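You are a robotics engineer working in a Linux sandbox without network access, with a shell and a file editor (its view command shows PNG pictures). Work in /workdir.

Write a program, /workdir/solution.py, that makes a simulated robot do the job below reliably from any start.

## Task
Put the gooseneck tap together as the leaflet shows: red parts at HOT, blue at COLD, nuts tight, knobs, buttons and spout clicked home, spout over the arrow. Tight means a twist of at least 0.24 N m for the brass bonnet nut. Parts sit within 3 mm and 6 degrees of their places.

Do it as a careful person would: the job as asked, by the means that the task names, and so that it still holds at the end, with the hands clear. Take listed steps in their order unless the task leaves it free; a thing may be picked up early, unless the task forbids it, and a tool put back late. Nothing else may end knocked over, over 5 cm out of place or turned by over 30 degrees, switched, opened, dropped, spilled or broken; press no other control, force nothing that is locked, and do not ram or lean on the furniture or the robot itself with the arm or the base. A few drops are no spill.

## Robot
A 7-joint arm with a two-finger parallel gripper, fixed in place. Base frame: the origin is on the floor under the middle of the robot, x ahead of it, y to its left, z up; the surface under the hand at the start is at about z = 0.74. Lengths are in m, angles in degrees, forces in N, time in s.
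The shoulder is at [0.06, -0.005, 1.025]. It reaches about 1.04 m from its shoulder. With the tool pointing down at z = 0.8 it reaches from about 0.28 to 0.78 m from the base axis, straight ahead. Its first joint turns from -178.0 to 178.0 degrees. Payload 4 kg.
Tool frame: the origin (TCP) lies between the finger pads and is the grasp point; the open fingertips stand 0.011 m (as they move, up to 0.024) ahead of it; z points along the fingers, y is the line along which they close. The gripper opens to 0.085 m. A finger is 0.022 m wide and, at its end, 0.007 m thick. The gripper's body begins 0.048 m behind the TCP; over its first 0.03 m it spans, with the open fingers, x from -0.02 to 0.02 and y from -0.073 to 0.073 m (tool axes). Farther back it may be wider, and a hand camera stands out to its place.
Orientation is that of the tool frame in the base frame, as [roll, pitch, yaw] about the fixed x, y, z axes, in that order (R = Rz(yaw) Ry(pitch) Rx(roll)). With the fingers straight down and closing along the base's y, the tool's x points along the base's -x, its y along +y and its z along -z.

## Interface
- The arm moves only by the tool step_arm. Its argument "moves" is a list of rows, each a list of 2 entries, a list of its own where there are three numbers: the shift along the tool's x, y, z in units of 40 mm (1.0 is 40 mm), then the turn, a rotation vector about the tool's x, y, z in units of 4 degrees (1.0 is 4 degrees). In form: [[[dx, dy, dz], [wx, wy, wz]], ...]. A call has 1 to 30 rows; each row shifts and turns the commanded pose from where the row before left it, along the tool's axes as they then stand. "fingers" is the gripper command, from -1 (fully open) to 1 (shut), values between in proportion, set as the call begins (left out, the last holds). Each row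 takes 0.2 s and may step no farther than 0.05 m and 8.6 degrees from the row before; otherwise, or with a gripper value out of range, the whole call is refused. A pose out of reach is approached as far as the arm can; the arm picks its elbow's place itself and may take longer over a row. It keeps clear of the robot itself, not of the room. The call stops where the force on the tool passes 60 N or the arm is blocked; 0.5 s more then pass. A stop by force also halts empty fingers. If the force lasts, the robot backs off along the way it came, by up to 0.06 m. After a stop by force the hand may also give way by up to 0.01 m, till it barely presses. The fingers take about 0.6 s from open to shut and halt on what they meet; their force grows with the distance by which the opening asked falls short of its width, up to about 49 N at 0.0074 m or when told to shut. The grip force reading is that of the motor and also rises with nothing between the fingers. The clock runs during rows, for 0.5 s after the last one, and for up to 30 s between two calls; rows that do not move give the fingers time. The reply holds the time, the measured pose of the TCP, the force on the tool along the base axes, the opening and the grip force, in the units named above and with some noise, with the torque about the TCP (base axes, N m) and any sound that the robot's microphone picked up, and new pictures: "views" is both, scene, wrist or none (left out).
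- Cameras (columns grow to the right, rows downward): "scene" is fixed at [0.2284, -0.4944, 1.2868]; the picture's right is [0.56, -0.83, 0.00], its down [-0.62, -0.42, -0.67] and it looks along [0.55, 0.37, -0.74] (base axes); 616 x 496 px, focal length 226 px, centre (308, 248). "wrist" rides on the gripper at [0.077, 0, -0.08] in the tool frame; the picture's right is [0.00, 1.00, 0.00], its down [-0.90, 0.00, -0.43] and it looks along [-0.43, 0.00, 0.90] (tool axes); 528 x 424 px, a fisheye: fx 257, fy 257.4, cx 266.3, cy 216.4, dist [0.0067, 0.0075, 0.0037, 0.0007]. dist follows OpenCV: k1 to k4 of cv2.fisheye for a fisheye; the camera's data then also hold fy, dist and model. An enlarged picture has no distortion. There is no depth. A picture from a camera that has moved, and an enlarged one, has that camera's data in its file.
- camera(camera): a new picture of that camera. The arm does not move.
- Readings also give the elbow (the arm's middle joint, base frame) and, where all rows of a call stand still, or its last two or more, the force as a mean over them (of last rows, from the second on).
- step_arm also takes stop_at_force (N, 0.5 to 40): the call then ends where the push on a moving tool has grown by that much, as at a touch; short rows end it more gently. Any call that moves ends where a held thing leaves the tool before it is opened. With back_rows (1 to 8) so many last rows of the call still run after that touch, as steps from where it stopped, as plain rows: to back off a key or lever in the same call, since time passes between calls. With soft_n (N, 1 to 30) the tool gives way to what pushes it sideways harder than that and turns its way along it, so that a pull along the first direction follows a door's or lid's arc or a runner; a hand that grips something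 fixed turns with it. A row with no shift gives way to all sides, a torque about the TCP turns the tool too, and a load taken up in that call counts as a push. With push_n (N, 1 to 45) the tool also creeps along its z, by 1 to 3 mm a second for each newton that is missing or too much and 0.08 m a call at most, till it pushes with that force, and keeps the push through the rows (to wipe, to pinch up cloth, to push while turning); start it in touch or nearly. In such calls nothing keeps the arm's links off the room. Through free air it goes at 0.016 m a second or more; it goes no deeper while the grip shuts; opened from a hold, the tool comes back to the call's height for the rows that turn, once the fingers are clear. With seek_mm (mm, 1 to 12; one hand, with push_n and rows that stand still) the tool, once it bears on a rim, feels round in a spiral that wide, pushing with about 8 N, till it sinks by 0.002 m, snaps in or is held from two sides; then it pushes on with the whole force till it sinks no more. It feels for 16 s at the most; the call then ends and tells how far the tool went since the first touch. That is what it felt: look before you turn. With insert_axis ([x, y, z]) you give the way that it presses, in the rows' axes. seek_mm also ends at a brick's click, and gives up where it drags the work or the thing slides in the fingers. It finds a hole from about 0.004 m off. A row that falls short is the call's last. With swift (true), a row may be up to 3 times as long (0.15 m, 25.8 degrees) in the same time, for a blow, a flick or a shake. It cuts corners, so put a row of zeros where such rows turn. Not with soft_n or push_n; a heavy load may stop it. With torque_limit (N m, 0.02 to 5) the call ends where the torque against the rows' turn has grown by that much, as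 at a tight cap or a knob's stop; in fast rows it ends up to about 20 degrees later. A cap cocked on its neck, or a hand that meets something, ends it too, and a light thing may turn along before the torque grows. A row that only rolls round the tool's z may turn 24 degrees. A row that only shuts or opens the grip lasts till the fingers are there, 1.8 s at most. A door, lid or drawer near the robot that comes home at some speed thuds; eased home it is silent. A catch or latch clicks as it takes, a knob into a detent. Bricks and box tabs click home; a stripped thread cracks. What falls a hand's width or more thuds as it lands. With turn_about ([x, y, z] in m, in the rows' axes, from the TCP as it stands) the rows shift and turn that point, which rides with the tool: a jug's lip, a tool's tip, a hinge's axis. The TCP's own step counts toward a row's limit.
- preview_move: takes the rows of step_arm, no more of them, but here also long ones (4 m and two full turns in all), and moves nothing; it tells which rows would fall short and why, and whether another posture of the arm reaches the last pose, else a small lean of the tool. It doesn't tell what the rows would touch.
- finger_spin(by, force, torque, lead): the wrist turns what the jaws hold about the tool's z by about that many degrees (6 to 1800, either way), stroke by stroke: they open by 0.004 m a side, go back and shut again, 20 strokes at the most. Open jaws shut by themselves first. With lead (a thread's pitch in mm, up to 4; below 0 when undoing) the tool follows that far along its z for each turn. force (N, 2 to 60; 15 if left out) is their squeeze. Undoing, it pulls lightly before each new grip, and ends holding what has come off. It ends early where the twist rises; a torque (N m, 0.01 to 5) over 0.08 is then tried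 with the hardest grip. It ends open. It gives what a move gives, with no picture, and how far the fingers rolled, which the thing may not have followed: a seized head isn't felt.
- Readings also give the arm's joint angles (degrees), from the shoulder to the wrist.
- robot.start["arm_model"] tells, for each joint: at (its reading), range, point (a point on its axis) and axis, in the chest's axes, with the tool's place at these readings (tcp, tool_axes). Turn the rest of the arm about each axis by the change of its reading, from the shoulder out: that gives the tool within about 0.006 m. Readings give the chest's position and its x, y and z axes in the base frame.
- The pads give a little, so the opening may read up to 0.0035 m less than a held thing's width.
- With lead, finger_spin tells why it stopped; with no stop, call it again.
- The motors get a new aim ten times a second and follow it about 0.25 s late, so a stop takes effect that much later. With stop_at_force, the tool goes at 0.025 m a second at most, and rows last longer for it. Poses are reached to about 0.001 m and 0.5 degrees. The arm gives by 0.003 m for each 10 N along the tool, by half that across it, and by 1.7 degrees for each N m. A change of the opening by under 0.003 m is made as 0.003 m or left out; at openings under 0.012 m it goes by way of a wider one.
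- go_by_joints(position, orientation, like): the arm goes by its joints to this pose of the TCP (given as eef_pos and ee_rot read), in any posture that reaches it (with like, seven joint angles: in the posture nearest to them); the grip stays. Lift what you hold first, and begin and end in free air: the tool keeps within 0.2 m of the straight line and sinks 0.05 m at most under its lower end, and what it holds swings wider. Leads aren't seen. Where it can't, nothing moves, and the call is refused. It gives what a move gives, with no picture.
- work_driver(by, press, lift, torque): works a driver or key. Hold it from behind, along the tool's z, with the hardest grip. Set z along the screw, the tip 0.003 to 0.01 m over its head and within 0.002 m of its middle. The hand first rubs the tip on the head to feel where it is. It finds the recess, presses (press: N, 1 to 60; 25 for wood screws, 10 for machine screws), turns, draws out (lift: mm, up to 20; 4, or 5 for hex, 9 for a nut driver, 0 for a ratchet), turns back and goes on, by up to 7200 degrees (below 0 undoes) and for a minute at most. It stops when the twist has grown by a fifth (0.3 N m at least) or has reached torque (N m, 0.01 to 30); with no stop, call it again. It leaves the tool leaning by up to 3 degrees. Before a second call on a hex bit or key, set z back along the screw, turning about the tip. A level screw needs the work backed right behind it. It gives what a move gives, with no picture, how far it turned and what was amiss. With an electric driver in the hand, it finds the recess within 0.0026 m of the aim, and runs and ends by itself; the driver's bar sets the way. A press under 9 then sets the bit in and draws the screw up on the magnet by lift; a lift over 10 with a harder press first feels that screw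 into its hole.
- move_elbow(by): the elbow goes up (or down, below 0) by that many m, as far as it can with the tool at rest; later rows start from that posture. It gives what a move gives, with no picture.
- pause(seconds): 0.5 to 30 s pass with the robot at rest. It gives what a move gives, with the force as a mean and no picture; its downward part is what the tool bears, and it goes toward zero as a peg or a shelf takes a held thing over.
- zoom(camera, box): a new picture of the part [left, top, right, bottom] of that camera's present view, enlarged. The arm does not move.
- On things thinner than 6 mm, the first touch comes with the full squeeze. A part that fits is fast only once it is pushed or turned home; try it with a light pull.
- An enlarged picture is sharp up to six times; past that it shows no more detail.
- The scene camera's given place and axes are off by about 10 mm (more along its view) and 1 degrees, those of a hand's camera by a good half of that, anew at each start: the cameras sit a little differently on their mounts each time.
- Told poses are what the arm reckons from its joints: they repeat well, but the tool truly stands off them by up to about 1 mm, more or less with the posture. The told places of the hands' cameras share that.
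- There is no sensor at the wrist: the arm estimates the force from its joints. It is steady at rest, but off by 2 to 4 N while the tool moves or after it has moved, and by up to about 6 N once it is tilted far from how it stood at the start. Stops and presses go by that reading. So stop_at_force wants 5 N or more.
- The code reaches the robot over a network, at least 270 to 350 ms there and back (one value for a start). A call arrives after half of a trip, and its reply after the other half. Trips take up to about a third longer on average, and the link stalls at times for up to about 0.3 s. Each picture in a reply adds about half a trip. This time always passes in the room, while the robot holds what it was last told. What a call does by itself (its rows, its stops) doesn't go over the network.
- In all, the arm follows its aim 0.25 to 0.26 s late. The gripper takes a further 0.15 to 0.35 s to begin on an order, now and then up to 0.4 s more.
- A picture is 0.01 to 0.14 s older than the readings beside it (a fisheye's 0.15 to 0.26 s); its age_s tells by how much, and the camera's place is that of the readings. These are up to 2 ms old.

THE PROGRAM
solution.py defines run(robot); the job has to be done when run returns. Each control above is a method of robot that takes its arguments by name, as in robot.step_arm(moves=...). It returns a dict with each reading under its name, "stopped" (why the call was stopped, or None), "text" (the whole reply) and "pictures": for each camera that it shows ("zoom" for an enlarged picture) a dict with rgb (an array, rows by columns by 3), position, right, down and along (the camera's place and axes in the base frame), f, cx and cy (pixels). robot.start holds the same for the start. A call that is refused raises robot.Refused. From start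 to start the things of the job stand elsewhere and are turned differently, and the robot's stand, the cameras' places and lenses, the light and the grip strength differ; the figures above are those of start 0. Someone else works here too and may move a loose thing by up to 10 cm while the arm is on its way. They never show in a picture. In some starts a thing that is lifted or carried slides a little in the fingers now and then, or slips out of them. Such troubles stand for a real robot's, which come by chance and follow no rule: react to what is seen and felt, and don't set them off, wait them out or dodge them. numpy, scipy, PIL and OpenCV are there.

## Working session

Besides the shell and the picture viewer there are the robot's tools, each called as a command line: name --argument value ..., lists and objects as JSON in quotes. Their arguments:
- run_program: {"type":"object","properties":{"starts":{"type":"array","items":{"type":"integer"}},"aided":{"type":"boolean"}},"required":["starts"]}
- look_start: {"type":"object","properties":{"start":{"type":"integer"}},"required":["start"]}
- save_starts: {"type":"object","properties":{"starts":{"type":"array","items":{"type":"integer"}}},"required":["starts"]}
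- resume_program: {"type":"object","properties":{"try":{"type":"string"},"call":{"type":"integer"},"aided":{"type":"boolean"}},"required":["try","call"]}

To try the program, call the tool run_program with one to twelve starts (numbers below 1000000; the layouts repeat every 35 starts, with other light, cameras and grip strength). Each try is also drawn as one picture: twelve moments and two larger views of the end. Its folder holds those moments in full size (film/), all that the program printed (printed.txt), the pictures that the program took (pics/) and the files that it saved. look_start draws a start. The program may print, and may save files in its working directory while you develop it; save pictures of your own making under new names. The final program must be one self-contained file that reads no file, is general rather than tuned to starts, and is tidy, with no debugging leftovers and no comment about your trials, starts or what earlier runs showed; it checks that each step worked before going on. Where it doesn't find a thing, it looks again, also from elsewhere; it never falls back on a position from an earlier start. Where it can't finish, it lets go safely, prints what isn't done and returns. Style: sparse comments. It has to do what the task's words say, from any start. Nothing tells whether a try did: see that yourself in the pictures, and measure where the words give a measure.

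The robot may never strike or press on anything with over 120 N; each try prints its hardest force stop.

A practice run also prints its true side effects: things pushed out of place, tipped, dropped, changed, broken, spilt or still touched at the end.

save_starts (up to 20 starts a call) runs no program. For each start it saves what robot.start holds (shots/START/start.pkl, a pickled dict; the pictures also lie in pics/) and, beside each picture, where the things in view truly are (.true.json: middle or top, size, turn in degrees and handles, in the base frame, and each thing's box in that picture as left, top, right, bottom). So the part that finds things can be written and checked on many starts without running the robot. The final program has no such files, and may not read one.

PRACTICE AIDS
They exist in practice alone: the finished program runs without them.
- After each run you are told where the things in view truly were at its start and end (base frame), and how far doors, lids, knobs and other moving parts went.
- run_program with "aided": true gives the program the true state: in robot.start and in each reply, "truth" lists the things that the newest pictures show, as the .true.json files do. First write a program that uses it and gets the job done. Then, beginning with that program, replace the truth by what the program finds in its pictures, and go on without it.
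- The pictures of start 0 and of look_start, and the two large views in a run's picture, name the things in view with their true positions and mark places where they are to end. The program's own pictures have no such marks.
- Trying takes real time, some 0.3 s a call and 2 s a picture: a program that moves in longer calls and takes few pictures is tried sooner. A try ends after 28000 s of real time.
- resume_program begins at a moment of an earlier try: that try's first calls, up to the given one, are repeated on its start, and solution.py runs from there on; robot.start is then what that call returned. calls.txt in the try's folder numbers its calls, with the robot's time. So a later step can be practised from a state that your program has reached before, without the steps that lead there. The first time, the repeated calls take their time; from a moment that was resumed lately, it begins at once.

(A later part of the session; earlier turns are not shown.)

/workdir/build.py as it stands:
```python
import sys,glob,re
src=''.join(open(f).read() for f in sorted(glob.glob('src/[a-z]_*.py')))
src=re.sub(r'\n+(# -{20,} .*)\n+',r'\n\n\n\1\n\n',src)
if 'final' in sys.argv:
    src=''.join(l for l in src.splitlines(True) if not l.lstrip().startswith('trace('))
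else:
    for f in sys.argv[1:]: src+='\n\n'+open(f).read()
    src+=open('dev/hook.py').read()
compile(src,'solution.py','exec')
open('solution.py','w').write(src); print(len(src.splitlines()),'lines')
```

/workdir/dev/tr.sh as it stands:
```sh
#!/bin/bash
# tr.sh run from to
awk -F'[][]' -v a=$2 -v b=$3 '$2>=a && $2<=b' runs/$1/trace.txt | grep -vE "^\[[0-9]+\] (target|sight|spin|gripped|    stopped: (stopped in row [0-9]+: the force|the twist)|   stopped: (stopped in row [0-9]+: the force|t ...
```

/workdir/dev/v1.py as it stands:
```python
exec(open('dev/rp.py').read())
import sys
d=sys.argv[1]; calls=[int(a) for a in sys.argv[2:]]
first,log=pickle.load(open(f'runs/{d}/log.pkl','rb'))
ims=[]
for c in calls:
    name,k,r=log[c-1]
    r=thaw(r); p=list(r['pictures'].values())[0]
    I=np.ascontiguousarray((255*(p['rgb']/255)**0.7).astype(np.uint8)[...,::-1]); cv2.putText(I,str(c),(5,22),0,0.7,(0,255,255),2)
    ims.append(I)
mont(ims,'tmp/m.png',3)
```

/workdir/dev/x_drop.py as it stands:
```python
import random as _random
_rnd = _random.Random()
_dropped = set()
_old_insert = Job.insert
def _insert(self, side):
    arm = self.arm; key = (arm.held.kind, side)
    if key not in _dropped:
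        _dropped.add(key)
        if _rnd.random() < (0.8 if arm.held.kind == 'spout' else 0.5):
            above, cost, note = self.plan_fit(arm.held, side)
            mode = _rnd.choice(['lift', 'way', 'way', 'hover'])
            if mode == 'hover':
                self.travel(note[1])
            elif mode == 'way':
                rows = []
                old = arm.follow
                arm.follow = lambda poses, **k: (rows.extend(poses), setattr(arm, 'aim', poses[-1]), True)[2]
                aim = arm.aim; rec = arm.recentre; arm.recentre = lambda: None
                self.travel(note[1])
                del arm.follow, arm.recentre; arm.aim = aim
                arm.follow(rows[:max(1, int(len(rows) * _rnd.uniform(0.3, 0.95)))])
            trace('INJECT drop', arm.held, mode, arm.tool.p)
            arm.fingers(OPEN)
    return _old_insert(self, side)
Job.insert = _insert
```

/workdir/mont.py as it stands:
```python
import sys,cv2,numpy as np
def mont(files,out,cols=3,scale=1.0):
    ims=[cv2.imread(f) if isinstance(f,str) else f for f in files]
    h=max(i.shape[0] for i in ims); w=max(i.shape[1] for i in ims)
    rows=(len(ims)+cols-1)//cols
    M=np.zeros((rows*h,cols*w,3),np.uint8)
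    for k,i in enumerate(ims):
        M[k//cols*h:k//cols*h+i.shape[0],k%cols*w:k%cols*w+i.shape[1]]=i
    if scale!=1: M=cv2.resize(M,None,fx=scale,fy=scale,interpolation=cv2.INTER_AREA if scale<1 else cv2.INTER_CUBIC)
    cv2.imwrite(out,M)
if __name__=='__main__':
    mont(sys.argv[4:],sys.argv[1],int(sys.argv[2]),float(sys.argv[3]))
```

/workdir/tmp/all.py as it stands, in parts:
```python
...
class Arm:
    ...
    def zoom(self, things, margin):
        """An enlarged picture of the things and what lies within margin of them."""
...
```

run_program --starts '[35,37,39,40,41,42,45,52,53,54]' --aided true

```text
start 35: the program ran to its end; ended at 800 s after 264 calls; force stops 0; side effects: none; picture: runs/024_start35/film.png
truly, at the start (base frame, m): red cartridge middle [0.474, 0.106, 0.766], turned 160.0 degrees; blue cartridge middle [0.816, 0.075, 0.766], turned -67.0 degrees; chrome spout collar middle [0.739, -0.243, 0.756], turned 83.0 degrees; brass bonnet nut middle [0.57, 0.182, 0.748], turned -159.0 degrees; brass bonnet nut middle [0.611, 0.084, 0.748], turned 141.0 degrees; white tap knob middle [0.59, -0.483, 0.755], turned -81.0 degrees; white tap knob middle [0.433, -0.608, 0.755], turned 152.0 degrees; red index button middle [0.546, 0.055, 0.747], turned 90.0 degrees; blue index button middle [0.51, -0.015, 0.747], turned -134.0 degrees; gooseneck spout middle [0.667, -0.55, 0.835], turned -90.0 degrees
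truly, at the end (base frame, m): chrome spout collar middle [0.611, -0.25, 0.806], turned 22.0 degrees; brass bonnet nut middle [0.61, -0.148, 0.81], turned 157.0 degrees; brass bonnet nut middle [0.61, -0.351, 0.81], turned 100.0 degrees; white tap knob middle [0.61, -0.351, 0.835], turned -1.0 degrees; white tap knob middle [0.61, -0.148, 0.835], turned -158.0 degrees; red index button middle [0.61, -0.148, 0.852], turned 71.0 degrees; blue index button middle [0.61, -0.351, 0.852], turned -164.0 degrees; gooseneck spout middle [0.558, -0.249, 0.885], turned -91.0 degrees
The tap is assembled.

start 37: the program ran to its end; ended at 786 s after 270 calls; force stops 0; side effects: none; picture: runs/024_start37/film.png
truly, at the start (base frame, m): red cartridge middle [0.741, 0.115, 0.766], turned 146.0 degrees; blue cartridge middle [0.461, 0.252, 0.766], turned -30.0 degrees; chrome spout collar middle [0.683, 0.036, 0.756], turned 173.0 degrees; brass bonnet nut middle [0.808, 0.302, 0.748], turned -44.0 degrees; brass bonnet nut middle [0.475, 0.178, 0.748], turned 155.0 degrees; white tap knob middle [0.418, -0.234, 0.755], turned -81.0 degrees; white tap knob middle [0.446, -0.394, 0.755], turned -67.0 degrees; red index button middle [0.616, 0.25, 0.747], turned 85.0 degrees; blue index button middle [0.56, 0.234, 0.747], turned 157.0 degrees; gooseneck spout middle [0.666, -0.35, 0.835], turned -90.0 degrees
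truly, at the end (base frame, m): chrome spout collar middle [0.61, -0.049, 0.806], turned 93.0 degrees; brass bonnet nut middle [0.61, -0.151, 0.81], turned -75.0 degrees; brass bonnet nut middle [0.61, 0.052, 0.81], turned 143.0 degrees; white tap knob middle [0.61, 0.052, 0.835], turned -41.0 degrees; white tap knob middle [0.61, -0.151, 0.835], turned -28.0 degrees; red index button middle [0.61, 0.052, 0.852], turned 75.0 degrees; blue index button middle [0.61, -0.151, 0.852], turned 110.0 degrees; gooseneck spout middle [0.558, -0.051, 0.885], turned -89.0 degrees
button: the fingers did not close on the blue button
button: the blue button is no longer there
The tap is assembled.

start 39: the program ran to its end; ended at 805 s after 266 calls; force stops 0; side effects: none; picture: runs/024_start39/film.png
truly, at the start (base frame, m): red cartridge middle [0.63, 0.008, 0.766], turned 33.0 degrees; blue cartridge middle [0.681, -0.407, 0.766], turned 128.0 degrees; chrome spout collar middle [0.368, -0.539, 0.756], turned -161.0 degrees; brass bonnet nut middle [0.733, -0.241, 0.748], turned 110.0 degrees; brass bonnet nut middle [0.683, -0.196, 0.748], turned 12.0 degrees; white tap knob middle [0.257, -0.373, 0.755], turned 52.0 degrees; white tap knob middle [0.186, -0.527, 0.755], turned -98.0 degrees; red index button middle [0.738, -0.153, 0.747], turned -168.0 degrees; blue index button middle [0.639, -0.068, 0.747], turned 85.0 degrees; gooseneck spout middle [0.365, -0.648, 0.835], turned -135.0 degrees
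truly, at the end (base frame, m): chrome spout collar middle [0.538, -0.396, 0.806], turned 173.0 degrees; brass bonnet nut middle [0.465, -0.468, 0.81], turned 98.0 degrees; brass bonnet nut middle [0.609, -0.324, 0.81], turned -10.0 degrees; white tap knob middle [0.609, -0.324, 0.835], turned 86.0 degrees; white tap knob middle [0.465, -0.468, 0.835], turned -63.0 degrees; red index button middle [0.609, -0.324, 0.852], turned 177.0 degrees; blue index button middle [0.465, -0.468, 0.852], turned 50.0 degrees; gooseneck spout middle [0.501, -0.359, 0.885], turned -136.0 degrees
The tap is assembled.

start 40: the program ran to its end; ended at 797 s after 259 calls; force stops 0; side effects: none; picture: runs/024_start40/film.png
truly, at the start (base frame, m): red cartridge middle [0.838, 0.208, 0.766], turned 88.0 degrees; blue cartridge middle [0.491, -0.056, 0.766], turned 0.0 degrees; chrome spout collar middle [0.436, -0.205, 0.756], turned 18.0 degrees; brass bonnet nut middle [0.653, 0.308, 0.748], turned -105.0 degrees; brass bonnet nut middle [0.463, 0.056, 0.748], turned -110.0 degrees; white tap knob middle [0.321, -0.325, 0.755], turned 146.0 degrees; white tap knob middle [0.529, -0.478, 0.755], turned 157.0 degrees; red index button middle [0.556, 0.149, 0.747], turned -134.0 degrees; blue index button middle [0.638, 0.106, 0.747], turned -74.0 degrees; gooseneck spout middle [0.666, -0.45, 0.835], turned -90.0 degrees
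truly, at the end (base frame, m): chrome spout collar middle [0.61, -0.15, 0.806], turned -32.0 degrees; brass bonnet nut middle [0.61, -0.251, 0.81], turned -157.0 degrees; brass bonnet nut middle [0.61, -0.048, 0.81], turned -119.0 degrees; white tap knob middle [0.61, -0.048, 0.835], turned -165.0 degrees; white tap knob middle [0.61, -0.251, 0.835], turned 167.0 degrees; red index button middle [0.61, -0.048, 0.852], turned -154.0 degrees; blue index button middle [0.61, -0.251, 0.852], turned -95.0 degrees; gooseneck spout middle [0.558, -0.149, 0.885], turned -90.0 degrees
The tap is assembled.

start 41: the program ran to its end; ended at 780 s after 259 calls; force stops 0; side effects: none; picture: runs/024_start41/film.png
truly, at the start (base frame, m): red cartridge middle [0.735, 0.19, 0.766], turned -28.0 degrees; blue cartridge middle [0.324, 0.25, 0.766], turned -123.0 degrees; chrome spout collar middle [0.75, -0.141, 0.756], turned -8.0 degrees; brass bonnet nut middle [0.536, 0.35, 0.748], turned 111.0 degrees; brass bonnet nut middle [0.653, 0.273, 0.748], turned 142.0 degrees; white tap knob middle [0.514, -0.151, 0.755], turned -96.0 degrees; white tap knob middle [0.56, -0.338, 0.755], turned 11.0 degrees; red index button middle [0.466, 0.399, 0.747], turned -77.0 degrees; blue index button middle [0.416, 0.224, 0.747], turned -110.0 degrees; gooseneck spout middle [0.666, -0.25, 0.835], turned -90.0 degrees
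truly, at the end (base frame, m): chrome spout collar middle [0.611, 0.05, 0.806], turned 42.0 degrees; brass bonnet nut middle [0.61, 0.152, 0.81], turned 94.0 degrees; brass bonnet nut middle [0.61, -0.052, 0.81], turned 108.0 degrees; white tap knob middle [0.61, 0.152, 0.835], turned -85.0 degrees; white tap knob middle [0.61, -0.052, 0.835], turned 80.0 degrees; red index button middle [0.61, 0.152, 0.852], turned -97.0 degrees; blue index button middle [0.61, -0.052, 0.852], turned -140.0 degrees; gooseneck spout middle [0.558, 0.05, 0.885], turned -90.0 degrees
The tap is assembled.

start 42: the program ran to its end; ended at 840 s after 284 calls; force stops 0; side effects: none; picture: runs/024_start42/film.png
truly, at the start (base frame, m): red cartridge middle [0.55, 0.556, 0.766], turned 77.0 degrees; blue cartridge middle [0.47, 0.461, 0.766], turned -171.0 degrees; chrome spout collar middle [0.714, 0.047, 0.756], turned 47.0 degrees; brass bonnet nut middle [0.438, 0.361, 0.748], turned 9.0 degrees; brass bonnet nut middle [0.581, 0.436, 0.748], turned -11.0 degrees; white tap knob middle [0.578, -0.079, 0.755], turned 5.0 degrees; white tap knob middle [0.488, -0.148, 0.755], turned 147.0 degrees; red index button middle [0.364, 0.558, 0.747], turned -5.0 degrees; blue index button middle [0.425, 0.273, 0.747], turned -53.0 degrees; gooseneck spout middle [0.666, -0.15, 0.835], turned -90.0 degrees
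truly, at the end (base frame, m): chrome spout collar middle [0.61, 0.15, 0.806], turned 127.0 degrees; brass bonnet nut middle [0.61, 0.049, 0.81], turned -32.0 degrees; brass bonnet nut middle [0.61, 0.252, 0.81], turned -43.0 degrees; white tap knob middle [0.61, 0.049, 0.835], turned -65.0 degrees; white tap knob middle [0.61, 0.252, 0.835], turned -163.0 degrees; red index button middle [0.61, 0.252, 0.852], turned -45.0 degrees; blue index button middle [0.61, 0.049, 0.852], turned -84.0 degrees; gooseneck spout middle [0.558, 0.15, 0.885], turned -89.0 degrees
nut: the part slipped out of the fingers
The tap is assembled.

start 45: the program ran to its end; ended at 847 s after 281 calls; force stops 0; side effects: none; picture: runs/024_start45/film.png
truly, at the start (base frame, m): red cartridge middle [0.557, 0.312, 0.766], turned -10.0 degrees; blue cartridge middle [0.691, -0.05, 0.766], turned -163.0 degrees; chrome spout collar middle [0.626, -0.578, 0.756], turned -156.0 degrees; brass bonnet nut middle [0.52, 0.129, 0.748], turned -154.0 degrees; brass bonnet nut middle [0.624, 0.044, 0.748], turned -34.0 degrees; white tap knob middle [0.47, -0.349, 0.755], turned 134.0 degrees; white tap knob middle [0.499, -0.489, 0.755], turned -103.0 degrees; red index button middle [0.583, 0.116, 0.747], turned 37.0 degrees; blue index button middle [0.443, 0.01, 0.747], turned 145.0 degrees; gooseneck spout middle [0.666, -0.45, 0.835], turned -90.0 degrees
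truly, at the end (base frame, m): chrome spout collar middle [0.609, -0.15, 0.806], turned 152.0 degrees; brass bonnet nut middle [0.61, -0.048, 0.81], turned -175.0 degrees; brass bonnet nut middle [0.61, -0.251, 0.81], turned -126.0 degrees; white tap knob middle [0.61, -0.048, 0.835], turned 173.0 degrees; white tap knob middle [0.61, -0.251, 0.835], turned -68.0 degrees; red index button middle [0.61, -0.048, 0.852], turned 26.0 degrees; blue index button middle [0.61, -0.251, 0.852], turned 125.0 degrees; gooseneck spout middle [0.558, -0.15, 0.885], turned -90.0 degrees
collar: the part slipped out of the fingers
The tap is assembled.

start 52: the program ran to its end; ended at 798 s after 273 calls; force stops 0; side effects: none; picture: runs/024_start52/film.png
truly, at the start (base frame, m): red cartridge middle [0.522, 0.135, 0.766], turned 84.0 degrees; blue cartridge middle [0.832, 0.428, 0.766], turned 120.0 degrees; chrome spout collar middle [0.747, 0.14, 0.756], turned -120.0 degrees; brass bonnet nut middle [0.513, 0.468, 0.748], turned -18.0 degrees; brass bonnet nut middle [0.527, 0.349, 0.748], turned -133.0 degrees; white tap knob middle [0.41, 0.073, 0.755], turned -39.0 degrees; white tap knob middle [0.442, -0.146, 0.755], turned -5.0 degrees; red index button middle [0.383, 0.369, 0.747], turned 17.0 degrees; blue index button middle [0.424, 0.256, 0.747], turned 126.0 degrees; gooseneck spout middle [0.666, -0.15, 0.835], turned -90.0 degrees
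truly, at the end (base frame, m): chrome spout collar middle [0.61, 0.15, 0.806], turned -49.0 degrees; brass bonnet nut middle [0.61, 0.252, 0.81], turned -50.0 degrees; brass bonnet nut middle [0.61, 0.048, 0.81], turned 145.0 degrees; white tap knob middle [0.61, 0.048, 0.835], turned -38.0 degrees; white tap knob middle [0.61, 0.252, 0.835], turned 35.0 degrees; red index button middle [0.61, 0.252, 0.852], turned -13.0 degrees; blue index button middle [0.61, 0.048, 0.852], turned 97.0 degrees; gooseneck spout middle [0.558, 0.15, 0.885], turned -90.0 degrees
The tap is assembled.

start 53: the program ran to its end; ended at 798 s after 265 calls; force stops 0; side effects: none; picture: runs/024_start53/film.png
truly, at the start (base frame, m): red cartridge middle [0.786, -0.069, 0.766], turned 79.0 degrees; blue cartridge middle [0.581, 0.322, 0.766], turned 47.0 degrees; chrome spout collar middle [0.802, -0.229, 0.756], turned -13.0 degrees; brass bonnet nut middle [0.455, 0.296, 0.748], turned -155.0 degrees; brass bonnet nut middle [0.604, 0.154, 0.748], turned -87.0 degrees; white tap knob middle [0.469, -0.297, 0.755], turned 125.0 degrees; white tap knob middle [0.648, -0.321, 0.755], turned -63.0 degrees; red index button middle [0.356, 0.086, 0.747], turned 23.0 degrees; blue index button middle [0.495, 0.099, 0.747], turned 123.0 degrees; gooseneck spout middle [0.666, -0.4, 0.835], turned -90.0 degrees
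truly, at the end (base frame, m): chrome spout collar middle [0.61, -0.1, 0.806], turned -73.0 degrees; brass bonnet nut middle [0.61, 0.002, 0.81], turned 162.0 degrees; brass bonnet nut middle [0.61, -0.201, 0.81], turned -129.0 degrees; white tap knob middle [0.61, 0.002, 0.835], turned 165.0 degrees; white tap knob middle [0.61, -0.201, 0.835], turned -173.0 degrees; red index button middle [0.61, 0.002, 0.852], turned 4.0 degrees; blue index button middle [0.61, -0.201, 0.852], turned 93.0 degrees; gooseneck spout middle [0.558, -0.1, 0.885], turned -90.0 degrees
The tap is assembled.

start 54: the program ran to its end; ended at 934 s after 321 calls; force stops 0; side effects: none; picture: runs/024_start54/film.png
truly, at the start (base frame, m): red cartridge middle [0.374, 0.562, 0.766], turned -64.0 degrees; blue cartridge middle [0.399, 0.751, 0.766], turned -27.0 degrees; chrome spout collar middle [0.554, 0.202, 0.756], turned 74.0 degrees; brass bonnet nut middle [0.357, 0.626, 0.748], turned -72.0 degrees; brass bonnet nut middle [0.441, 0.37, 0.748], turned -9.0 degrees; white tap knob middle [0.699, 0.152, 0.755], turned -72.0 degrees; white tap knob middle [0.668, 0.002, 0.755], turned 130.0 degrees; red index button middle [0.275, 0.657, 0.747], turned 65.0 degrees; blue index button middle [0.238, 0.487, 0.747], turned 85.0 degrees; gooseneck spout middle [0.86, 0.224, 0.835], turned -45.0 degrees
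truly, at the end (base frame, m): chrome spout collar middle [0.608, 0.396, 0.806], turned 22.0 degrees; brass bonnet nut middle [0.536, 0.468, 0.81], turned -48.0 degrees; brass bonnet nut middle [0.68, 0.324, 0.81], turned -91.0 degrees; white tap knob middle [0.68, 0.324, 0.835], turned -37.0 degrees; white tap knob middle [0.536, 0.468, 0.835], turned 176.0 degrees; red index button middle [0.536, 0.468, 0.852], turned 42.0 degrees; blue index button middle [0.68, 0.324, 0.852], turned 40.0 degrees; gooseneck spout middle [0.572, 0.359, 0.885], turned -45.0 degrees
nut: the part slipped out of the fingers
nut: the fingers did not close on the nut
nut: the nut is no longer there
button: the part slipped out of the fingers
collar: the part slipped out of the fingers
The tap is assembled.
```

```bash
cd /workdir; grep -h "PROBLEM\|^\[[0-9]*\] cpu\|REFUSED\|unwinding\|out of reach" runs/024_*/trace.txt | cut -c1-110 | grep -v cpu; grep -h cpu runs/024_*/trace.txt | tr '\n' ' '; ls tmp | head -50 | tr '\n' ' '; ls runs/024_start54 | tr '\n' ' '
```

```text
[188] PROBLEM the fingers did not close on the blue button
[192] PROBLEM the blue button is no longer there
[73] PROBLEM the part slipped out of the fingers
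[214] PROBLEM the part slipped out of the fingers
[65] unwinding [-42.0 34.7 -46.5 116.6 25.8 9.7 13.3]
[76] PROBLEM the part slipped out of the fingers
[88] PROBLEM the fingers did not close on the nut
[92] PROBLEM the nut is no longer there
[200] PROBLEM the part slipped out of the fingers
[265] PROBLEM the part slipped out of the fingers
[264] cpu 57.6 [270] cpu 63.6 [266] cpu 58.0 [259] cpu 60.0 [259] cpu 64.5 [284] cpu 69.3 [281] cpu 65.0 [273] cpu 56.2 [265] cpu 56.2 [321] cpu 107.7 D.pkl a.png all.py b.png col_020_start1.pkl col_020_start19.pkl col_020_start3.pkl col_020_start4.pkl col_020_start5.pkl col_020_start6.pkl col_020_start7.pkl col_020_start8.pkl m.png m1.png m2.png m3.png mc.pkl src_020 src_021 src_023 calls.txt film film.png log.pkl pics printed.txt solution.py trace.txt 
```

View /workdir/runs/024_start54/film.png

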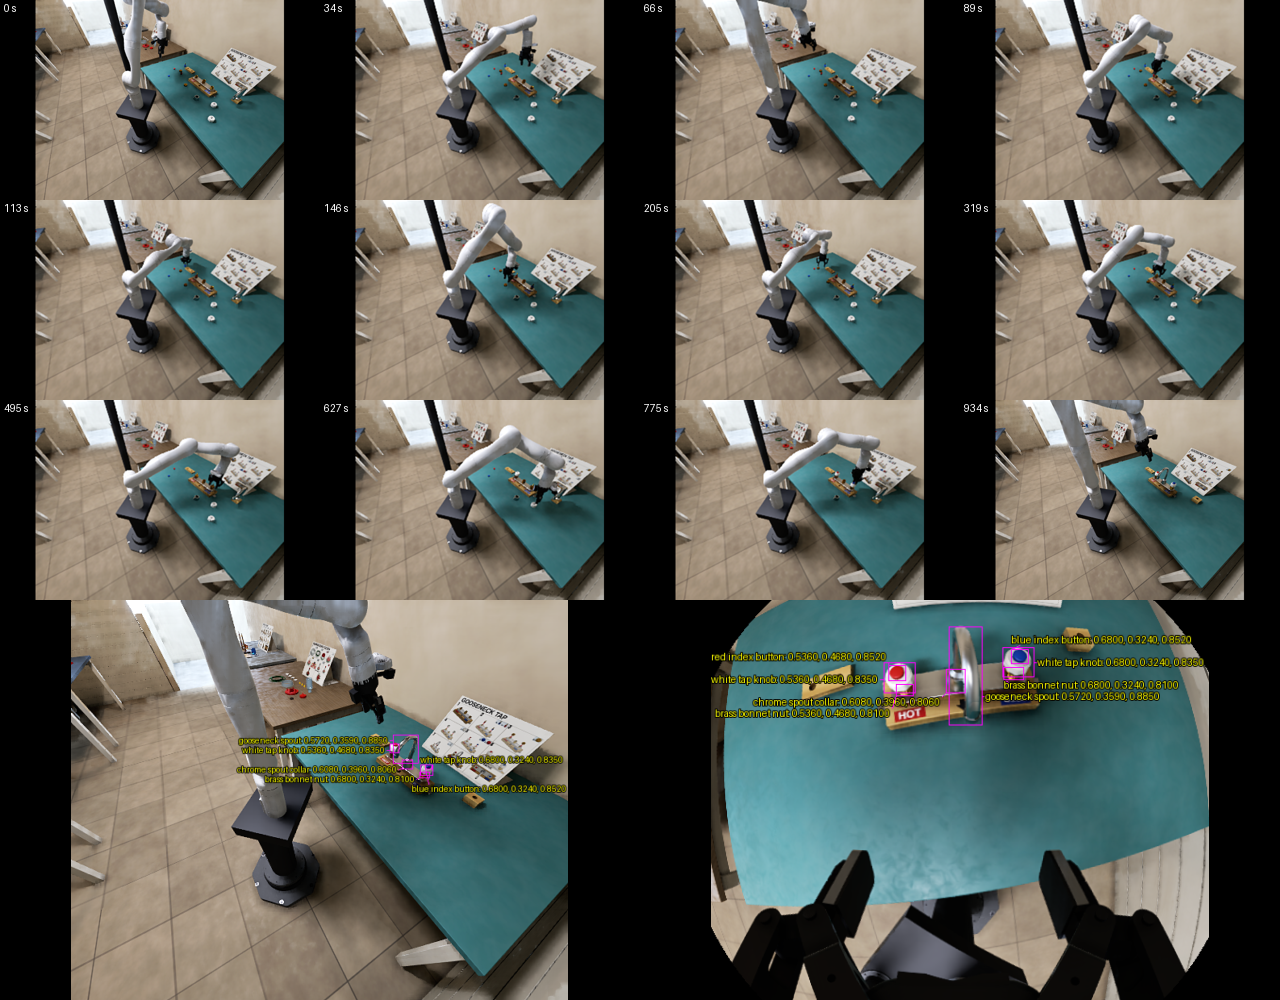

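```bash
cd /workdir; ls -d runs/00[1-5]*; ls runs/001*/pics | grep png | tr '\n' ' '; ls *.png notes* *.md 2>/dev/null | head
```

```text
runs/001_start0
runs/003_start0
runs/004_start0
runs/005_start0
000_scene.png 000_wrist.png 001_zoom.png 002_zoom.png 003_zoom.png 004_zoom.png 005_zoom.png 006_zoom.png 007_zoom.png 008_zoom.png 
```

```bash
cd /workdir; python3 -c "
import cv2,glob
from mont import mont
mont([cv2.imread(f) for f in sorted(glob.glob('runs/001_start0/pics/*zoom.png'))],'tmp/m.png',4,0.7)"
```

```text
(no output)
```

View /workdir/tmp/m.png

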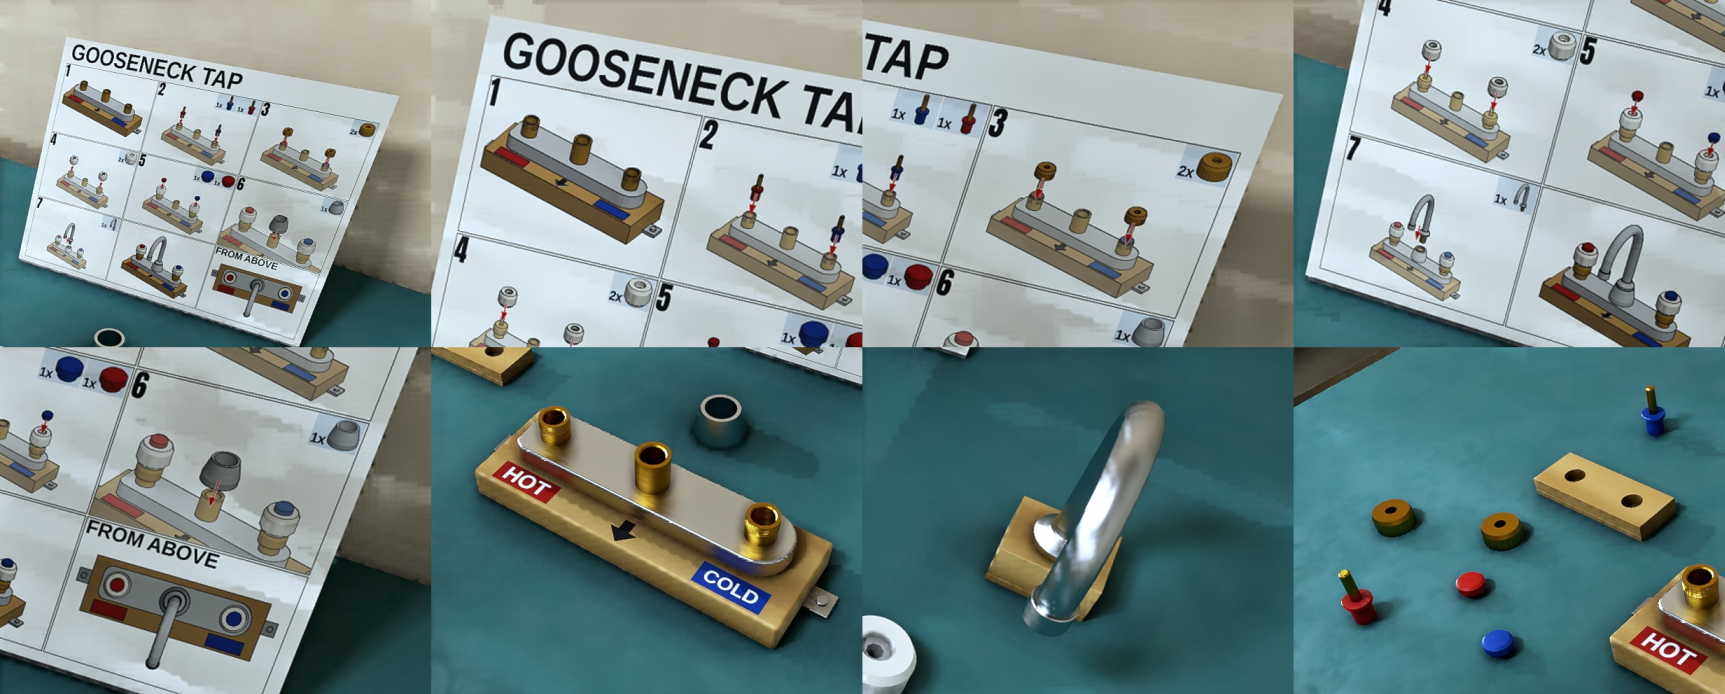

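```bash
cd /workdir; python3 build.py dev/x_drop.py
```

```text
1847 lines
```

run_program --starts '[48,50,51,89,44,46,47,49]' --aided true

```text
start 48: the program ran to its end; ended at 1336 s after 507 calls; force stops 0; side effects: none; picture: runs/025_start48/film.png
truly, at the start (base frame, m): red cartridge middle [0.603, 0.171, 0.766], turned 128.0 degrees; blue cartridge middle [0.72, 0.089, 0.766], turned 111.0 degrees; chrome spout collar middle [0.447, -0.388, 0.756], turned 166.0 degrees; brass bonnet nut middle [0.625, 0.277, 0.748], turned 24.0 degrees; brass bonnet nut middle [0.481, 0.056, 0.748], turned -97.0 degrees; white tap knob middle [0.626, -0.322, 0.755], turned -78.0 degrees; white tap knob middle [0.614, -0.505, 0.755], turned 74.0 degrees; red index button middle [0.408, 0.181, 0.747], turned -103.0 degrees; blue index button middle [0.531, 0.136, 0.747], turned -58.0 degrees; gooseneck spout middle [0.666, -0.4, 0.835], turned -90.0 degrees
truly, at the end (base frame, m): chrome spout collar middle [0.61, -0.1, 0.806], turned 147.0 degrees; brass bonnet nut middle [0.61, -0.202, 0.81], turned -41.0 degrees; brass bonnet nut middle [0.61, 0.002, 0.81], turned -108.0 degrees; white tap knob middle [0.61, -0.202, 0.835], turned -90.0 degrees; white tap knob middle [0.61, 0.002, 0.835], turned 135.0 degrees; red index button middle [0.61, 0.002, 0.852], turned -132.0 degrees; blue index button middle [0.61, -0.202, 0.852], turned -100.0 degrees; gooseneck spout middle [0.443, 0.007, 0.754], turned 36.0 degrees
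nut: the part slipped out of the fingers
nut: the fingers did not close on the nut
nut: the nut is no longer there
knob: the part slipped out of the fingers
knob: the part slipped out of the fingers
button: the part slipped out of the fingers
collar: the part slipped out of the fingers
collar: the part slipped out of the fingers
spout: the part slipped out of the fingers
spout: the spout is not as it was
spout: the spout is not as it was
spout: the spout is no longer there
spout: the spout is not as it was
spout: the spout is not as it was
spout: the spout is not as it was
spout: the fingers met something
spout: the fingers met something
spout: the spout is not as it was
spout: the fingers met something
spout: the fingers met something
spout: the spout is not as it was
spout: the fingers met something
spout: the spout is not as it was
spout: the spout is not as it was
spout: the spout is not as it was
Stopped: the spout could not be fitted. Not done: spout.

start 50: the program ran to its end; ended at 775 s after 228 calls; force stops 0; side effects: none; picture: runs/025_start50/film.png
truly, at the start (base frame, m): red cartridge middle [0.353, 0.266, 0.766], turned -102.0 degrees; blue cartridge middle [0.458, 0.122, 0.766], turned 13.0 degrees; chrome spout collar middle [0.762, -0.107, 0.756], turned -58.0 degrees; brass bonnet nut middle [0.581, 0.322, 0.748], turned 61.0 degrees; brass bonnet nut middle [0.58, 0.257, 0.748], turned 100.0 degrees; white tap knob middle [0.369, -0.162, 0.755], turned 127.0 degrees; white tap knob middle [0.453, -0.133, 0.755], turned 45.0 degrees; red index button middle [0.518, 0.309, 0.747], turned -87.0 degrees; blue index button middle [0.536, 0.152, 0.747], turned 4.0 degrees; gooseneck spout middle [0.666, -0.35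, 0.835], turned -90.0 degrees
truly, at the end (base frame, m): blue cartridge middle [0.61, -0.151, 0.818], turned 84.0 degrees; chrome spout collar middle [0.762, -0.107, 0.756], turned -58.0 degrees; brass bonnet nut middle [0.61, -0.151, 0.81], turned 7.0 degrees; brass bonnet nut middle [0.61, 0.052, 0.81], turned 44.0 degrees; white tap knob middle [0.61, 0.052, 0.835], turned 168.0 degrees; white tap knob middle [0.22, -0.038, 0.755], turned -180.0 degrees; gooseneck spout middle [0.666, -0.35, 0.835], turned -90.0 degrees
cartridge: the part slipped out of the fingers
nut: the part slipped out of the fingers
knob: the part slipped out of the fingers
knob: the part slipped out of the fingers
Stopped: no knob was found. Not done: knob at COLD, button at HOT, button at COLD, collar, spout.

start 51: the program ran to its end; ended at 1215 s after 453 calls; force stops 0; side effects: none; picture: runs/025_start51/film.png
truly, at the start (base frame, m): red cartridge middle [0.615, 0.156, 0.766], turned -19.0 degrees; blue cartridge middle [0.725, -0.105, 0.766], turned 19.0 degrees; chrome spout collar middle [0.54, -0.384, 0.756], turned -24.0 degrees; brass bonnet nut middle [0.588, 0.244, 0.748], turned 125.0 degrees; brass bonnet nut middle [0.498, 0.019, 0.748], turned -170.0 degrees; white tap knob middle [0.442, -0.242, 0.755], turned 93.0 degrees; white tap knob middle [0.338, -0.304, 0.755], turned 175.0 degrees; red index button middle [0.368, 0.136, 0.747], turned -163.0 degrees; blue index button middle [0.443, 0.067, 0.747], turned -84.0 degrees; gooseneck spout middle [0.666, -0.45, 0.835], turned -90.0 degrees
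truly, at the end (base frame, m): chrome spout collar middle [0.611, -0.15, 0.806], turned -13.0 degrees; brass bonnet nut middle [0.61, -0.048, 0.81], turned 95.0 degrees; brass bonnet nut middle [0.61, -0.251, 0.81], turned 148.0 degrees; white tap knob middle [0.61, -0.048, 0.835], turned 119.0 degrees; white tap knob middle [0.61, -0.251, 0.835], turned 62.0 degrees; red index button middle [0.61, -0.048, 0.852], turned 150.0 degrees; blue index button middle [0.61, -0.251, 0.852], turned -113.0 degrees; gooseneck spout middle [0.558, -0.149, 0.885], turned -91.0 degrees
cartridge: the part slipped out of the fingers
nut: the part slipped out of the fingers
nut: the part slipped out of the fingers
knob: the knob is not as it was
knob: the part slipped out of the fingers
knob: the part slipped out of the fingers
button: the part slipped out of the fingers
spout: the part slipped out of the fingers
The tap is assembled.

start 89: the program ran to its end; ended at 1151 s after 411 calls; force stops 0; side effects: none; picture: runs/025_start89/film.png
truly, at the start (base frame, m): red cartridge middle [0.374, 0.562, 0.766], turned -64.0 degrees; blue cartridge middle [0.399, 0.751, 0.766], turned -27.0 degrees; chrome spout collar middle [0.554, 0.202, 0.756], turned 74.0 degrees; brass bonnet nut middle [0.357, 0.626, 0.748], turned -72.0 degrees; brass bonnet nut middle [0.441, 0.37, 0.748], turned -9.0 degrees; white tap knob middle [0.699, 0.152, 0.755], turned -72.0 degrees; white tap knob middle [0.668, 0.002, 0.755], turned 130.0 degrees; red index button middle [0.275, 0.657, 0.747], turned 65.0 degrees; blue index button middle [0.238, 0.487, 0.747], turned 85.0 degrees; gooseneck spout middle [0.86, 0.224, 0.835], turned -45.0 degrees
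truly, at the end (base frame, m): chrome spout collar middle [0.608, 0.397, 0.806], turned 10.0 degrees; brass bonnet nut middle [0.68, 0.324, 0.81], turned -172.0 degrees; brass bonnet nut middle [0.536, 0.468, 0.81], turned 6.0 degrees; white tap knob middle [0.536, 0.468, 0.835], turned -17.0 degrees; white tap knob middle [0.68, 0.324, 0.835], turned -156.0 degrees; red index button middle [0.536, 0.468, 0.852], turned 35.0 degrees; blue index button middle [0.68, 0.324, 0.852], turned 40.0 degrees; gooseneck spout middle [0.572, 0.359, 0.885], turned -44.0 degrees
cartridge: the part slipped out of the fingers
nut: the part slipped out of the fingers
nut: the part slipped out of the fingers
knob: the part slipped out of the fingers
button: the part slipped out of the fingers
spout: the part slipped out of the fingers
The tap is assembled.

start 44: the program ran to its end; ended at 905 s after 317 calls; force stops 0; side effects: none; picture: runs/025_start44/film.png
truly, at the start (base frame, m): red cartridge middle [0.618, 0.492, 0.766], turned 9.0 degrees; blue cartridge middle [0.73, 0.115, 0.766], turned 147.0 degrees; chrome spout collar middle [0.732, -0.043, 0.756], turned -94.0 degrees; brass bonnet nut middle [0.785, 0.433, 0.748], turned 6.0 degrees; brass bonnet nut middle [0.602, 0.387, 0.748], turned 77.0 degrees; white tap knob middle [0.475, -0.008, 0.755], turned 76.0 degrees; white tap knob middle [0.556, -0.049, 0.755], turned -107.0 degrees; red index button middle [0.463, 0.403, 0.747], turned 180.0 degrees; blue index button middle [0.547, 0.388, 0.747], turned -44.0 degrees; gooseneck spout middle [0.666, -0.15, 0.835], turned -90.0 degrees
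truly, at the end (base frame, m): chrome spout collar middle [0.61, 0.15, 0.806], turned -54.0 degrees; brass bonnet nut middle [0.61, 0.048, 0.81], turned -16.0 degrees; brass bonnet nut middle [0.61, 0.252, 0.81], turned 74.0 degrees; white tap knob middle [0.61, 0.252, 0.835], turned 96.0 degrees; white tap knob middle [0.61, 0.048, 0.835], turned 3.0 degrees; red index button middle [0.61, 0.252, 0.852], turned 129.0 degrees; blue index button middle [0.61, 0.048, 0.852], turned -74.0 degrees; gooseneck spout middle [0.558, 0.15, 0.885], turned -90.0 degrees
cartridge: the part slipped out of the fingers
cartridge: the part slipped out of the fingers
button: the part slipped out of the fingers
The tap is assembled.

start 46: the program ran to its end; ended at 1051 s after 356 calls; force stops 0; side effects: none; picture: runs/025_start46/film.png
truly, at the start (base frame, m): red cartridge middle [0.675, 0.418, 0.766], turned -59.0 degrees; blue cartridge middle [0.507, 0.026, 0.766], turned 149.0 degrees; chrome spout collar middle [0.484, -0.104, 0.756], turned 148.0 degrees; brass bonnet nut middle [0.576, 0.243, 0.748], turned 103.0 degrees; brass bonnet nut middle [0.64, 0.229, 0.748], turned -151.0 degrees; white tap knob middle [0.342, -0.158, 0.755], turned 112.0 degrees; white tap knob middle [0.481, -0.466, 0.755], turned 175.0 degrees; red index button middle [0.425, 0.305, 0.747], turned 80.0 degrees; blue index button middle [0.484, 0.132, 0.747], turned -74.0 degrees; gooseneck spout middle [0.666, -0.35, 0.835], turned -90.0 degrees
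truly, at the end (base frame, m): chrome spout collar middle [0.61, -0.05, 0.806], turned 58.0 degrees; brass bonnet nut middle [0.61, 0.052, 0.81], turned 13.0 degrees; brass bonnet nut middle [0.61, -0.152, 0.81], turned 165.0 degrees; white tap knob middle [0.61, -0.152, 0.835], turned -127.0 degrees; white tap knob middle [0.61, 0.052, 0.835], turned -125.0 degrees; red index button middle [0.61, 0.052, 0.852], turned 50.0 degrees; blue index button middle [0.61, -0.152, 0.852], turned -114.0 degrees; gooseneck spout middle [0.558, -0.05, 0.885], turned -90.0 degrees
cartridge: the blue cartridge did not go in
nut: the part slipped out of the fingers
knob: the part slipped out of the fingers
spout: the part slipped out of the fingers
The tap is assembled.

start 47: the program ran to its end; ended at 1154 s after 419 calls; force stops 0; side effects: none; picture: runs/025_start47/film.png
truly, at the start (base frame, m): red cartridge middle [0.742, -0.036, 0.766], turned 16.0 degrees; blue cartridge middle [0.502, -0.052, 0.766], turned 73.0 degrees; chrome spout collar middle [0.426, -0.183, 0.756], turned -37.0 degrees; brass bonnet nut middle [0.632, 0.138, 0.748], turned 169.0 degrees; brass bonnet nut middle [0.527, 0.066, 0.748], turned 115.0 degrees; white tap knob middle [0.425, -0.414, 0.755], turned -34.0 degrees; white tap knob middle [0.405, -0.498, 0.755], turned 67.0 degrees; red index button middle [0.345, 0.034, 0.747], turned -26.0 degrees; blue index button middle [0.424, -0.113, 0.747], turned -100.0 degrees; gooseneck spout middle [0.666, -0.5, 0.835], turned -90.0 degrees
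truly, at the end (base frame, m): chrome spout collar middle [0.61, -0.2, 0.806], turned 118.0 degrees; brass bonnet nut middle [0.61, -0.301, 0.81], turned -177.0 degrees; brass bonnet nut middle [0.61, -0.098, 0.81], turned 92.0 degrees; white tap knob middle [0.61, -0.098, 0.835], turned 5.0 degrees; white tap knob middle [0.61, -0.301, 0.835], turned 0.0 degrees; red index button middle [0.61, -0.098, 0.852], turned -45.0 degrees; blue index button middle [0.61, -0.301, 0.852], turned -96.0 degrees; gooseneck spout middle [0.558, -0.2, 0.885], turned -90.0 degrees
cartridge: the part slipped out of the fingers
nut: the part slipped out of the fingers
knob: the part slipped out of the fingers
knob: the part slipped out of the fingers
collar: the part slipped out of the fingers
spout: the part slipped out of the fingers
The tap is assembled.

start 49: the program ran to its end; ended at 1422 s after 503 calls; force stops 0; side effects: none; picture: runs/025_start49/film.png
truly, at the start (base frame, m): red cartridge middle [0.466, -0.056, 0.766], turned -90.0 degrees; blue cartridge middle [0.849, 0.004, 0.766], turned 6.0 degrees; chrome spout collar middle [0.762, -0.069, 0.756], turned 176.0 degrees; brass bonnet nut middle [0.555, 0.235, 0.748], turned 34.0 degrees; brass bonnet nut middle [0.629, 0.115, 0.748], turned -175.0 degrees; white tap knob middle [0.381, -0.202, 0.755], turned -31.0 degrees; white tap knob middle [0.433, -0.297, 0.755], turned -79.0 degrees; red index button middle [0.633, 0.289, 0.747], turned 65.0 degrees; blue index button middle [0.566, 0.165, 0.747], turned 138.0 degrees; gooseneck spout middle [0.716, -0.4, 0.835], turned -90.0 degrees
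truly, at the end (base frame, m): chrome spout collar middle [0.66, -0.1, 0.806], turned 119.0 degrees; brass bonnet nut middle [0.66, -0.202, 0.81], turned 133.0 degrees; brass bonnet nut middle [0.66, 0.002, 0.81], turned 102.0 degrees; white tap knob middle [0.66, -0.202, 0.835], turned -85.0 degrees; white tap knob middle [0.66, 0.002, 0.835], turned -39.0 degrees; red index button middle [0.66, 0.002, 0.852], turned 35.0 degrees; blue index button middle [0.66, -0.202, 0.852], turned 117.0 degrees; gooseneck spout middle [0.608, -0.099, 0.885], turned -91.0 degrees
cartridge: the part slipped out of the fingers
nut: the part slipped out of the fingers
nut: the part slipped out of the fingers
knob: the part slipped out of the fingers
button: the fingers did not close on the blue button
button: the blue button is no longer there
button: the part slipped out of the fingers
collar: the part slipped out of the fingers
collar: the collar is not as it was
collar: there is no room to take the collar
collar: the collar is no longer there
collar: the collar is no longer there
collar: the collar is no longer there
collar: the collar is not as it was
collar: there is no room to take the collar
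collar: the collar is no longer there
spout: the arm was held up on its way
The tap is assembled.
```

```bash
cd /workdir; n=$(grep "INJECT drop spout" runs/025_start48/trace.txt | sed 's/^\[\([0-9]*\).*/\1/'); dev/tr.sh 025_start48 $n $((n+75)) 140 | grep -v "leaning\|\] stand\|\] spout " | head -60
```

```text
[342] INJECT drop spout hover [ 0.610 -0.099 0.943]
[343] PROBLEM the part slipped out of the fingers
[348] identify tan [ 0.606 -0.255 0.755] lying spout 0.404
[348] listed spout 0.594 [ 0.651 -0.265 0.766] 103.4 | err [2. 2. 2.] tilt 103/102 yaw 121
[348] pick spout [ 0.651 -0.265 0.766] 103.4 cost 23.6 [ 70. 0. -15.] 39.0 90
[351] revisit spout 0.583 [-1.221 -1.517 -4.697] | err [ 1. 0. -2.] tilt 103/102 yaw 120
[354] revisit spout 0.511 [-0.695 -1.743 -1.202] | err [ 1. -1. -4.] tilt 102/102 yaw 119
[357] set down spout [[ 0.420 -0.179 0.740] 340 0] cost 3.4 [-3. 0. 5.] [-42. 0. -50.]
[360] held spout 0.702 [-5.057 0.418 -1.130] [-0.266 -0.556 2.359] | err [-2. -2. -3.] tilt 88/87 yaw 80
[369] identify other [ 0.428 -0.157 0.755] lying spout 0.394
[369] listed spout 0.719 [ 0.424 -0.245 0.798] 69.9 | err [12. -0. 57.] tilt 70/93 yaw -176
[369] pick spout [ 0.424 -0.245 0.798] 69.9 cost 4.8 [-36. 1. -23.] 39.0 None
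[372] revisit spout 0.459 [ -6.055 -0.602 -22.085] | err [ 4. -1. 40.] tilt 63/93 yaw -174
[372] PROBLEM the spout is not as it was
[372] pick spout [ 0.417 -0.245 0.776] 63.4 cost 5.6 [-33. 3. -9.] 39.0 None
[375] revisit spout 0.488 [ 4.123 -7.992 -22.875] | err [ 6. -10. 24.] tilt 69/93 yaw -175
[375] PROBLEM the spout is not as it was
[375] pick spout [ 0.422 -0.253 0.753] 68.9 cost 9.7 [-36. 14. -14.] 39.0 None
[378] revisit spout 0.358 [-1.032 -1.401 4.196] | err [ 5. -12. 29.] tilt 68/93 yaw -176
[378] PROBLEM the spout is no longer there
[378] unwinding [-42.1 25.4 -5.3 133.5 -57.1 3.4 26.0]
[385] identify other [ 0.428 -0.16 0.755] lying spout 0.362
[385] listed spout 0.599 [ 0.424 -0.252 0.782 ] 84.2 | err [10. -6. 15.] tilt 84/93 yaw -175
[385] pick spout [ 0.424 -0.252 0.782 ] 84.2 cost 9.4 [-37. 2. -37.] 39.0 None
[388] revisit spout 0.545 [ -3.494 7.304 -33.273] | err [ 4. 4. -14.] tilt 80/93 yaw -172
[388] PROBLEM the spout is not as it was
[388] unwinding [37.0 42.6 60.4 142.3 29.1 -11.3 -90.7]
[391] pick spout [ 0.421 -0.245 0.748] 79.8 cost 7.7 [-36. 4. -33.] 39.0 None
[394] revisit spout 0.488 [ -6.137 3.250 -13.984] | err [ -1. 6. -31.] tilt 83/93 yaw -174
[394] PROBLEM the spout is not as it was
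[394] unwinding [30.9 46.2 58.8 142.6 41.3 -19.7 -99.6]
[397] pick spout [ 0.414 -0.241 0.734] 83.2 cost 18.8 [-46. 0. 0.] 39.0 90
[400] revisit spout 0.522 [ 6.519 -9.625 -10.397] | err [ 5. -2. -36.] tilt 84/93 yaw -172
[400] PROBLEM the spout is not as it was
[400] pick spout [ 0.421 -0.251 0.724] 83.6 cost 19.3 [-42. 0. 0.] 39.0 90
[403] revisit spout 0.504 [-1.943 3.289 6.032] | err [ 2. 1. -30.] tilt 83/93 yaw -171
[407] PROBLEM the fingers met something
[407] pick spout [ 0.419 -0.248 0.730] 82.8 cost 19.2 [-75. 0. 0.] 39.0 90
[410] revisit spout 0.618 [ 1.295 4.558 -1.957] | err [ 2. 7. -30.] tilt 81/93 yaw -170
[414] PROBLEM the fingers met something
[414] pick spout [ 0.420 -0.243 0.728] 81.4 cost 19.4 [72. 0. 0.] 39.0 90
[417] revisit spout 0.498 [-6.215 -5.027 11.702] | err [ -3. 1. -12.] tilt 78/93 yaw -170
[417] PROBLEM the spout is not as it was
[417] pick spout [ 0.414 -0.248 0.740] 77.8 cost 10.5 [-28. -5. -24.] 39.0 None
```

```bash
cd /workdir; n=$(grep "PROBLEM" runs/025_start50/trace.txt | tail -1| sed 's/^\[\([0-9]*\).*/\1/'); dev/tr.sh 025_start50 $((n-4)) 999 130 | grep -v "leaning\|identify unclear" | head -30
```

```text
[189] INJECT drop knob hover [ 0.561 -0.133 0.883]
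[190] PROBLEM the part slipped out of the fingers
[190] unwinding [-25.3 29.1 -17.1 132.4 -25.7 -28.7 22.0]
[196] identify other [ 0.693 -0.494 0.754] standing knob 0.015
[196] identify other [ 0.693 -0.494 0.754] standing collar 0.014
[196] identify other [ 0.693 -0.494 0.754] lying knob 0.041
[196] identify other [ 0.693 -0.494 0.754] lying collar 0.025
[206] listed collar 0.534 [0.562 0.034 0.791] 104.4 | err [-200. 142. 36.] tilt 104/0
[207] identify other [ 0.772 -0.100 0.754] standing knob 0.298
[207] identify other [ 0.772 -0.100 0.754] standing collar 0.655
[207] identify other [ 0.772 -0.100 0.754] lying knob 0.278
[207] identify other [ 0.772 -0.100 0.754] lying collar 0.326
[207] listed collar 0.555 [ 0.760 -0.105 0.755] 0 | err [-2. 1. -1.] tilt 0/0
[210] identify other [ 0.822 -0.443 0.754] standing knob 0.036
[210] identify other [ 0.822 -0.443 0.754] standing collar 0.022
[210] identify other [ 0.822 -0.443 0.754] lying knob 0.044
[210] identify other [ 0.822 -0.443 0.754] lying collar 0.042
[211] identify other [0.873 0.345 0.754] standing knob 0.015
[211] identify other [0.873 0.345 0.754] standing collar 0.018
[211] identify other [0.873 0.345 0.754] lying knob 0.028
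[211] identify other [0.873 0.345 0.754] lying collar 0.026
[214] identify other [ 0.939 -0.181 0.754] standing knob 0.12
[214] identify other [ 0.939 -0.181 0.754] standing collar 0.115
[214] identify other [ 0.939 -0.181 0.754] lying knob 0.316
[214] identify other [ 0.939 -0.181 0.754] lying collar 0.344
[215] identify other [ 0.782 -0.735 0.754] standing knob 0.067
[215] identify other [ 0.782 -0.735 0.754] standing collar 0.033
[215] identify other [ 0.782 -0.735 0.754] lying knob 0.099
[215] identify other [ 0.782 -0.735 0.754] lying collar 0.089
[220] identify other [ 0.851 -0.201 0.754] standing knob 0.166
```

```bash
cd /workdir; dev/tr.sh 025_start48 367 369 140 ; python3 dev/v1.py 025_start48 367 369 372
```

```text
[367] stand 0.623 [ 0.434 -0.268 0.770]
[368] spout 0.321 [ 0.439 -0.277 0.743] 102.2 0.788
[369] identify other [ 0.428 -0.157 0.755] lying spout 0.394
[369] leaning spout 0.719 69.9 | err [ 3. -6. -4.] tilt 70/93 yaw -176
[369] leaning spout 0.716 70.9 | err [ 3. -6. -4.] tilt 71/93 yaw -176
[369] listed spout 0.719 [ 0.424 -0.245 0.798] 69.9 | err [12. -0. 57.] tilt 70/93 yaw -176
[369] pick spout [ 0.424 -0.245 0.798] 69.9 cost 4.8 [-36. 1. -23.] 39.0 None
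```

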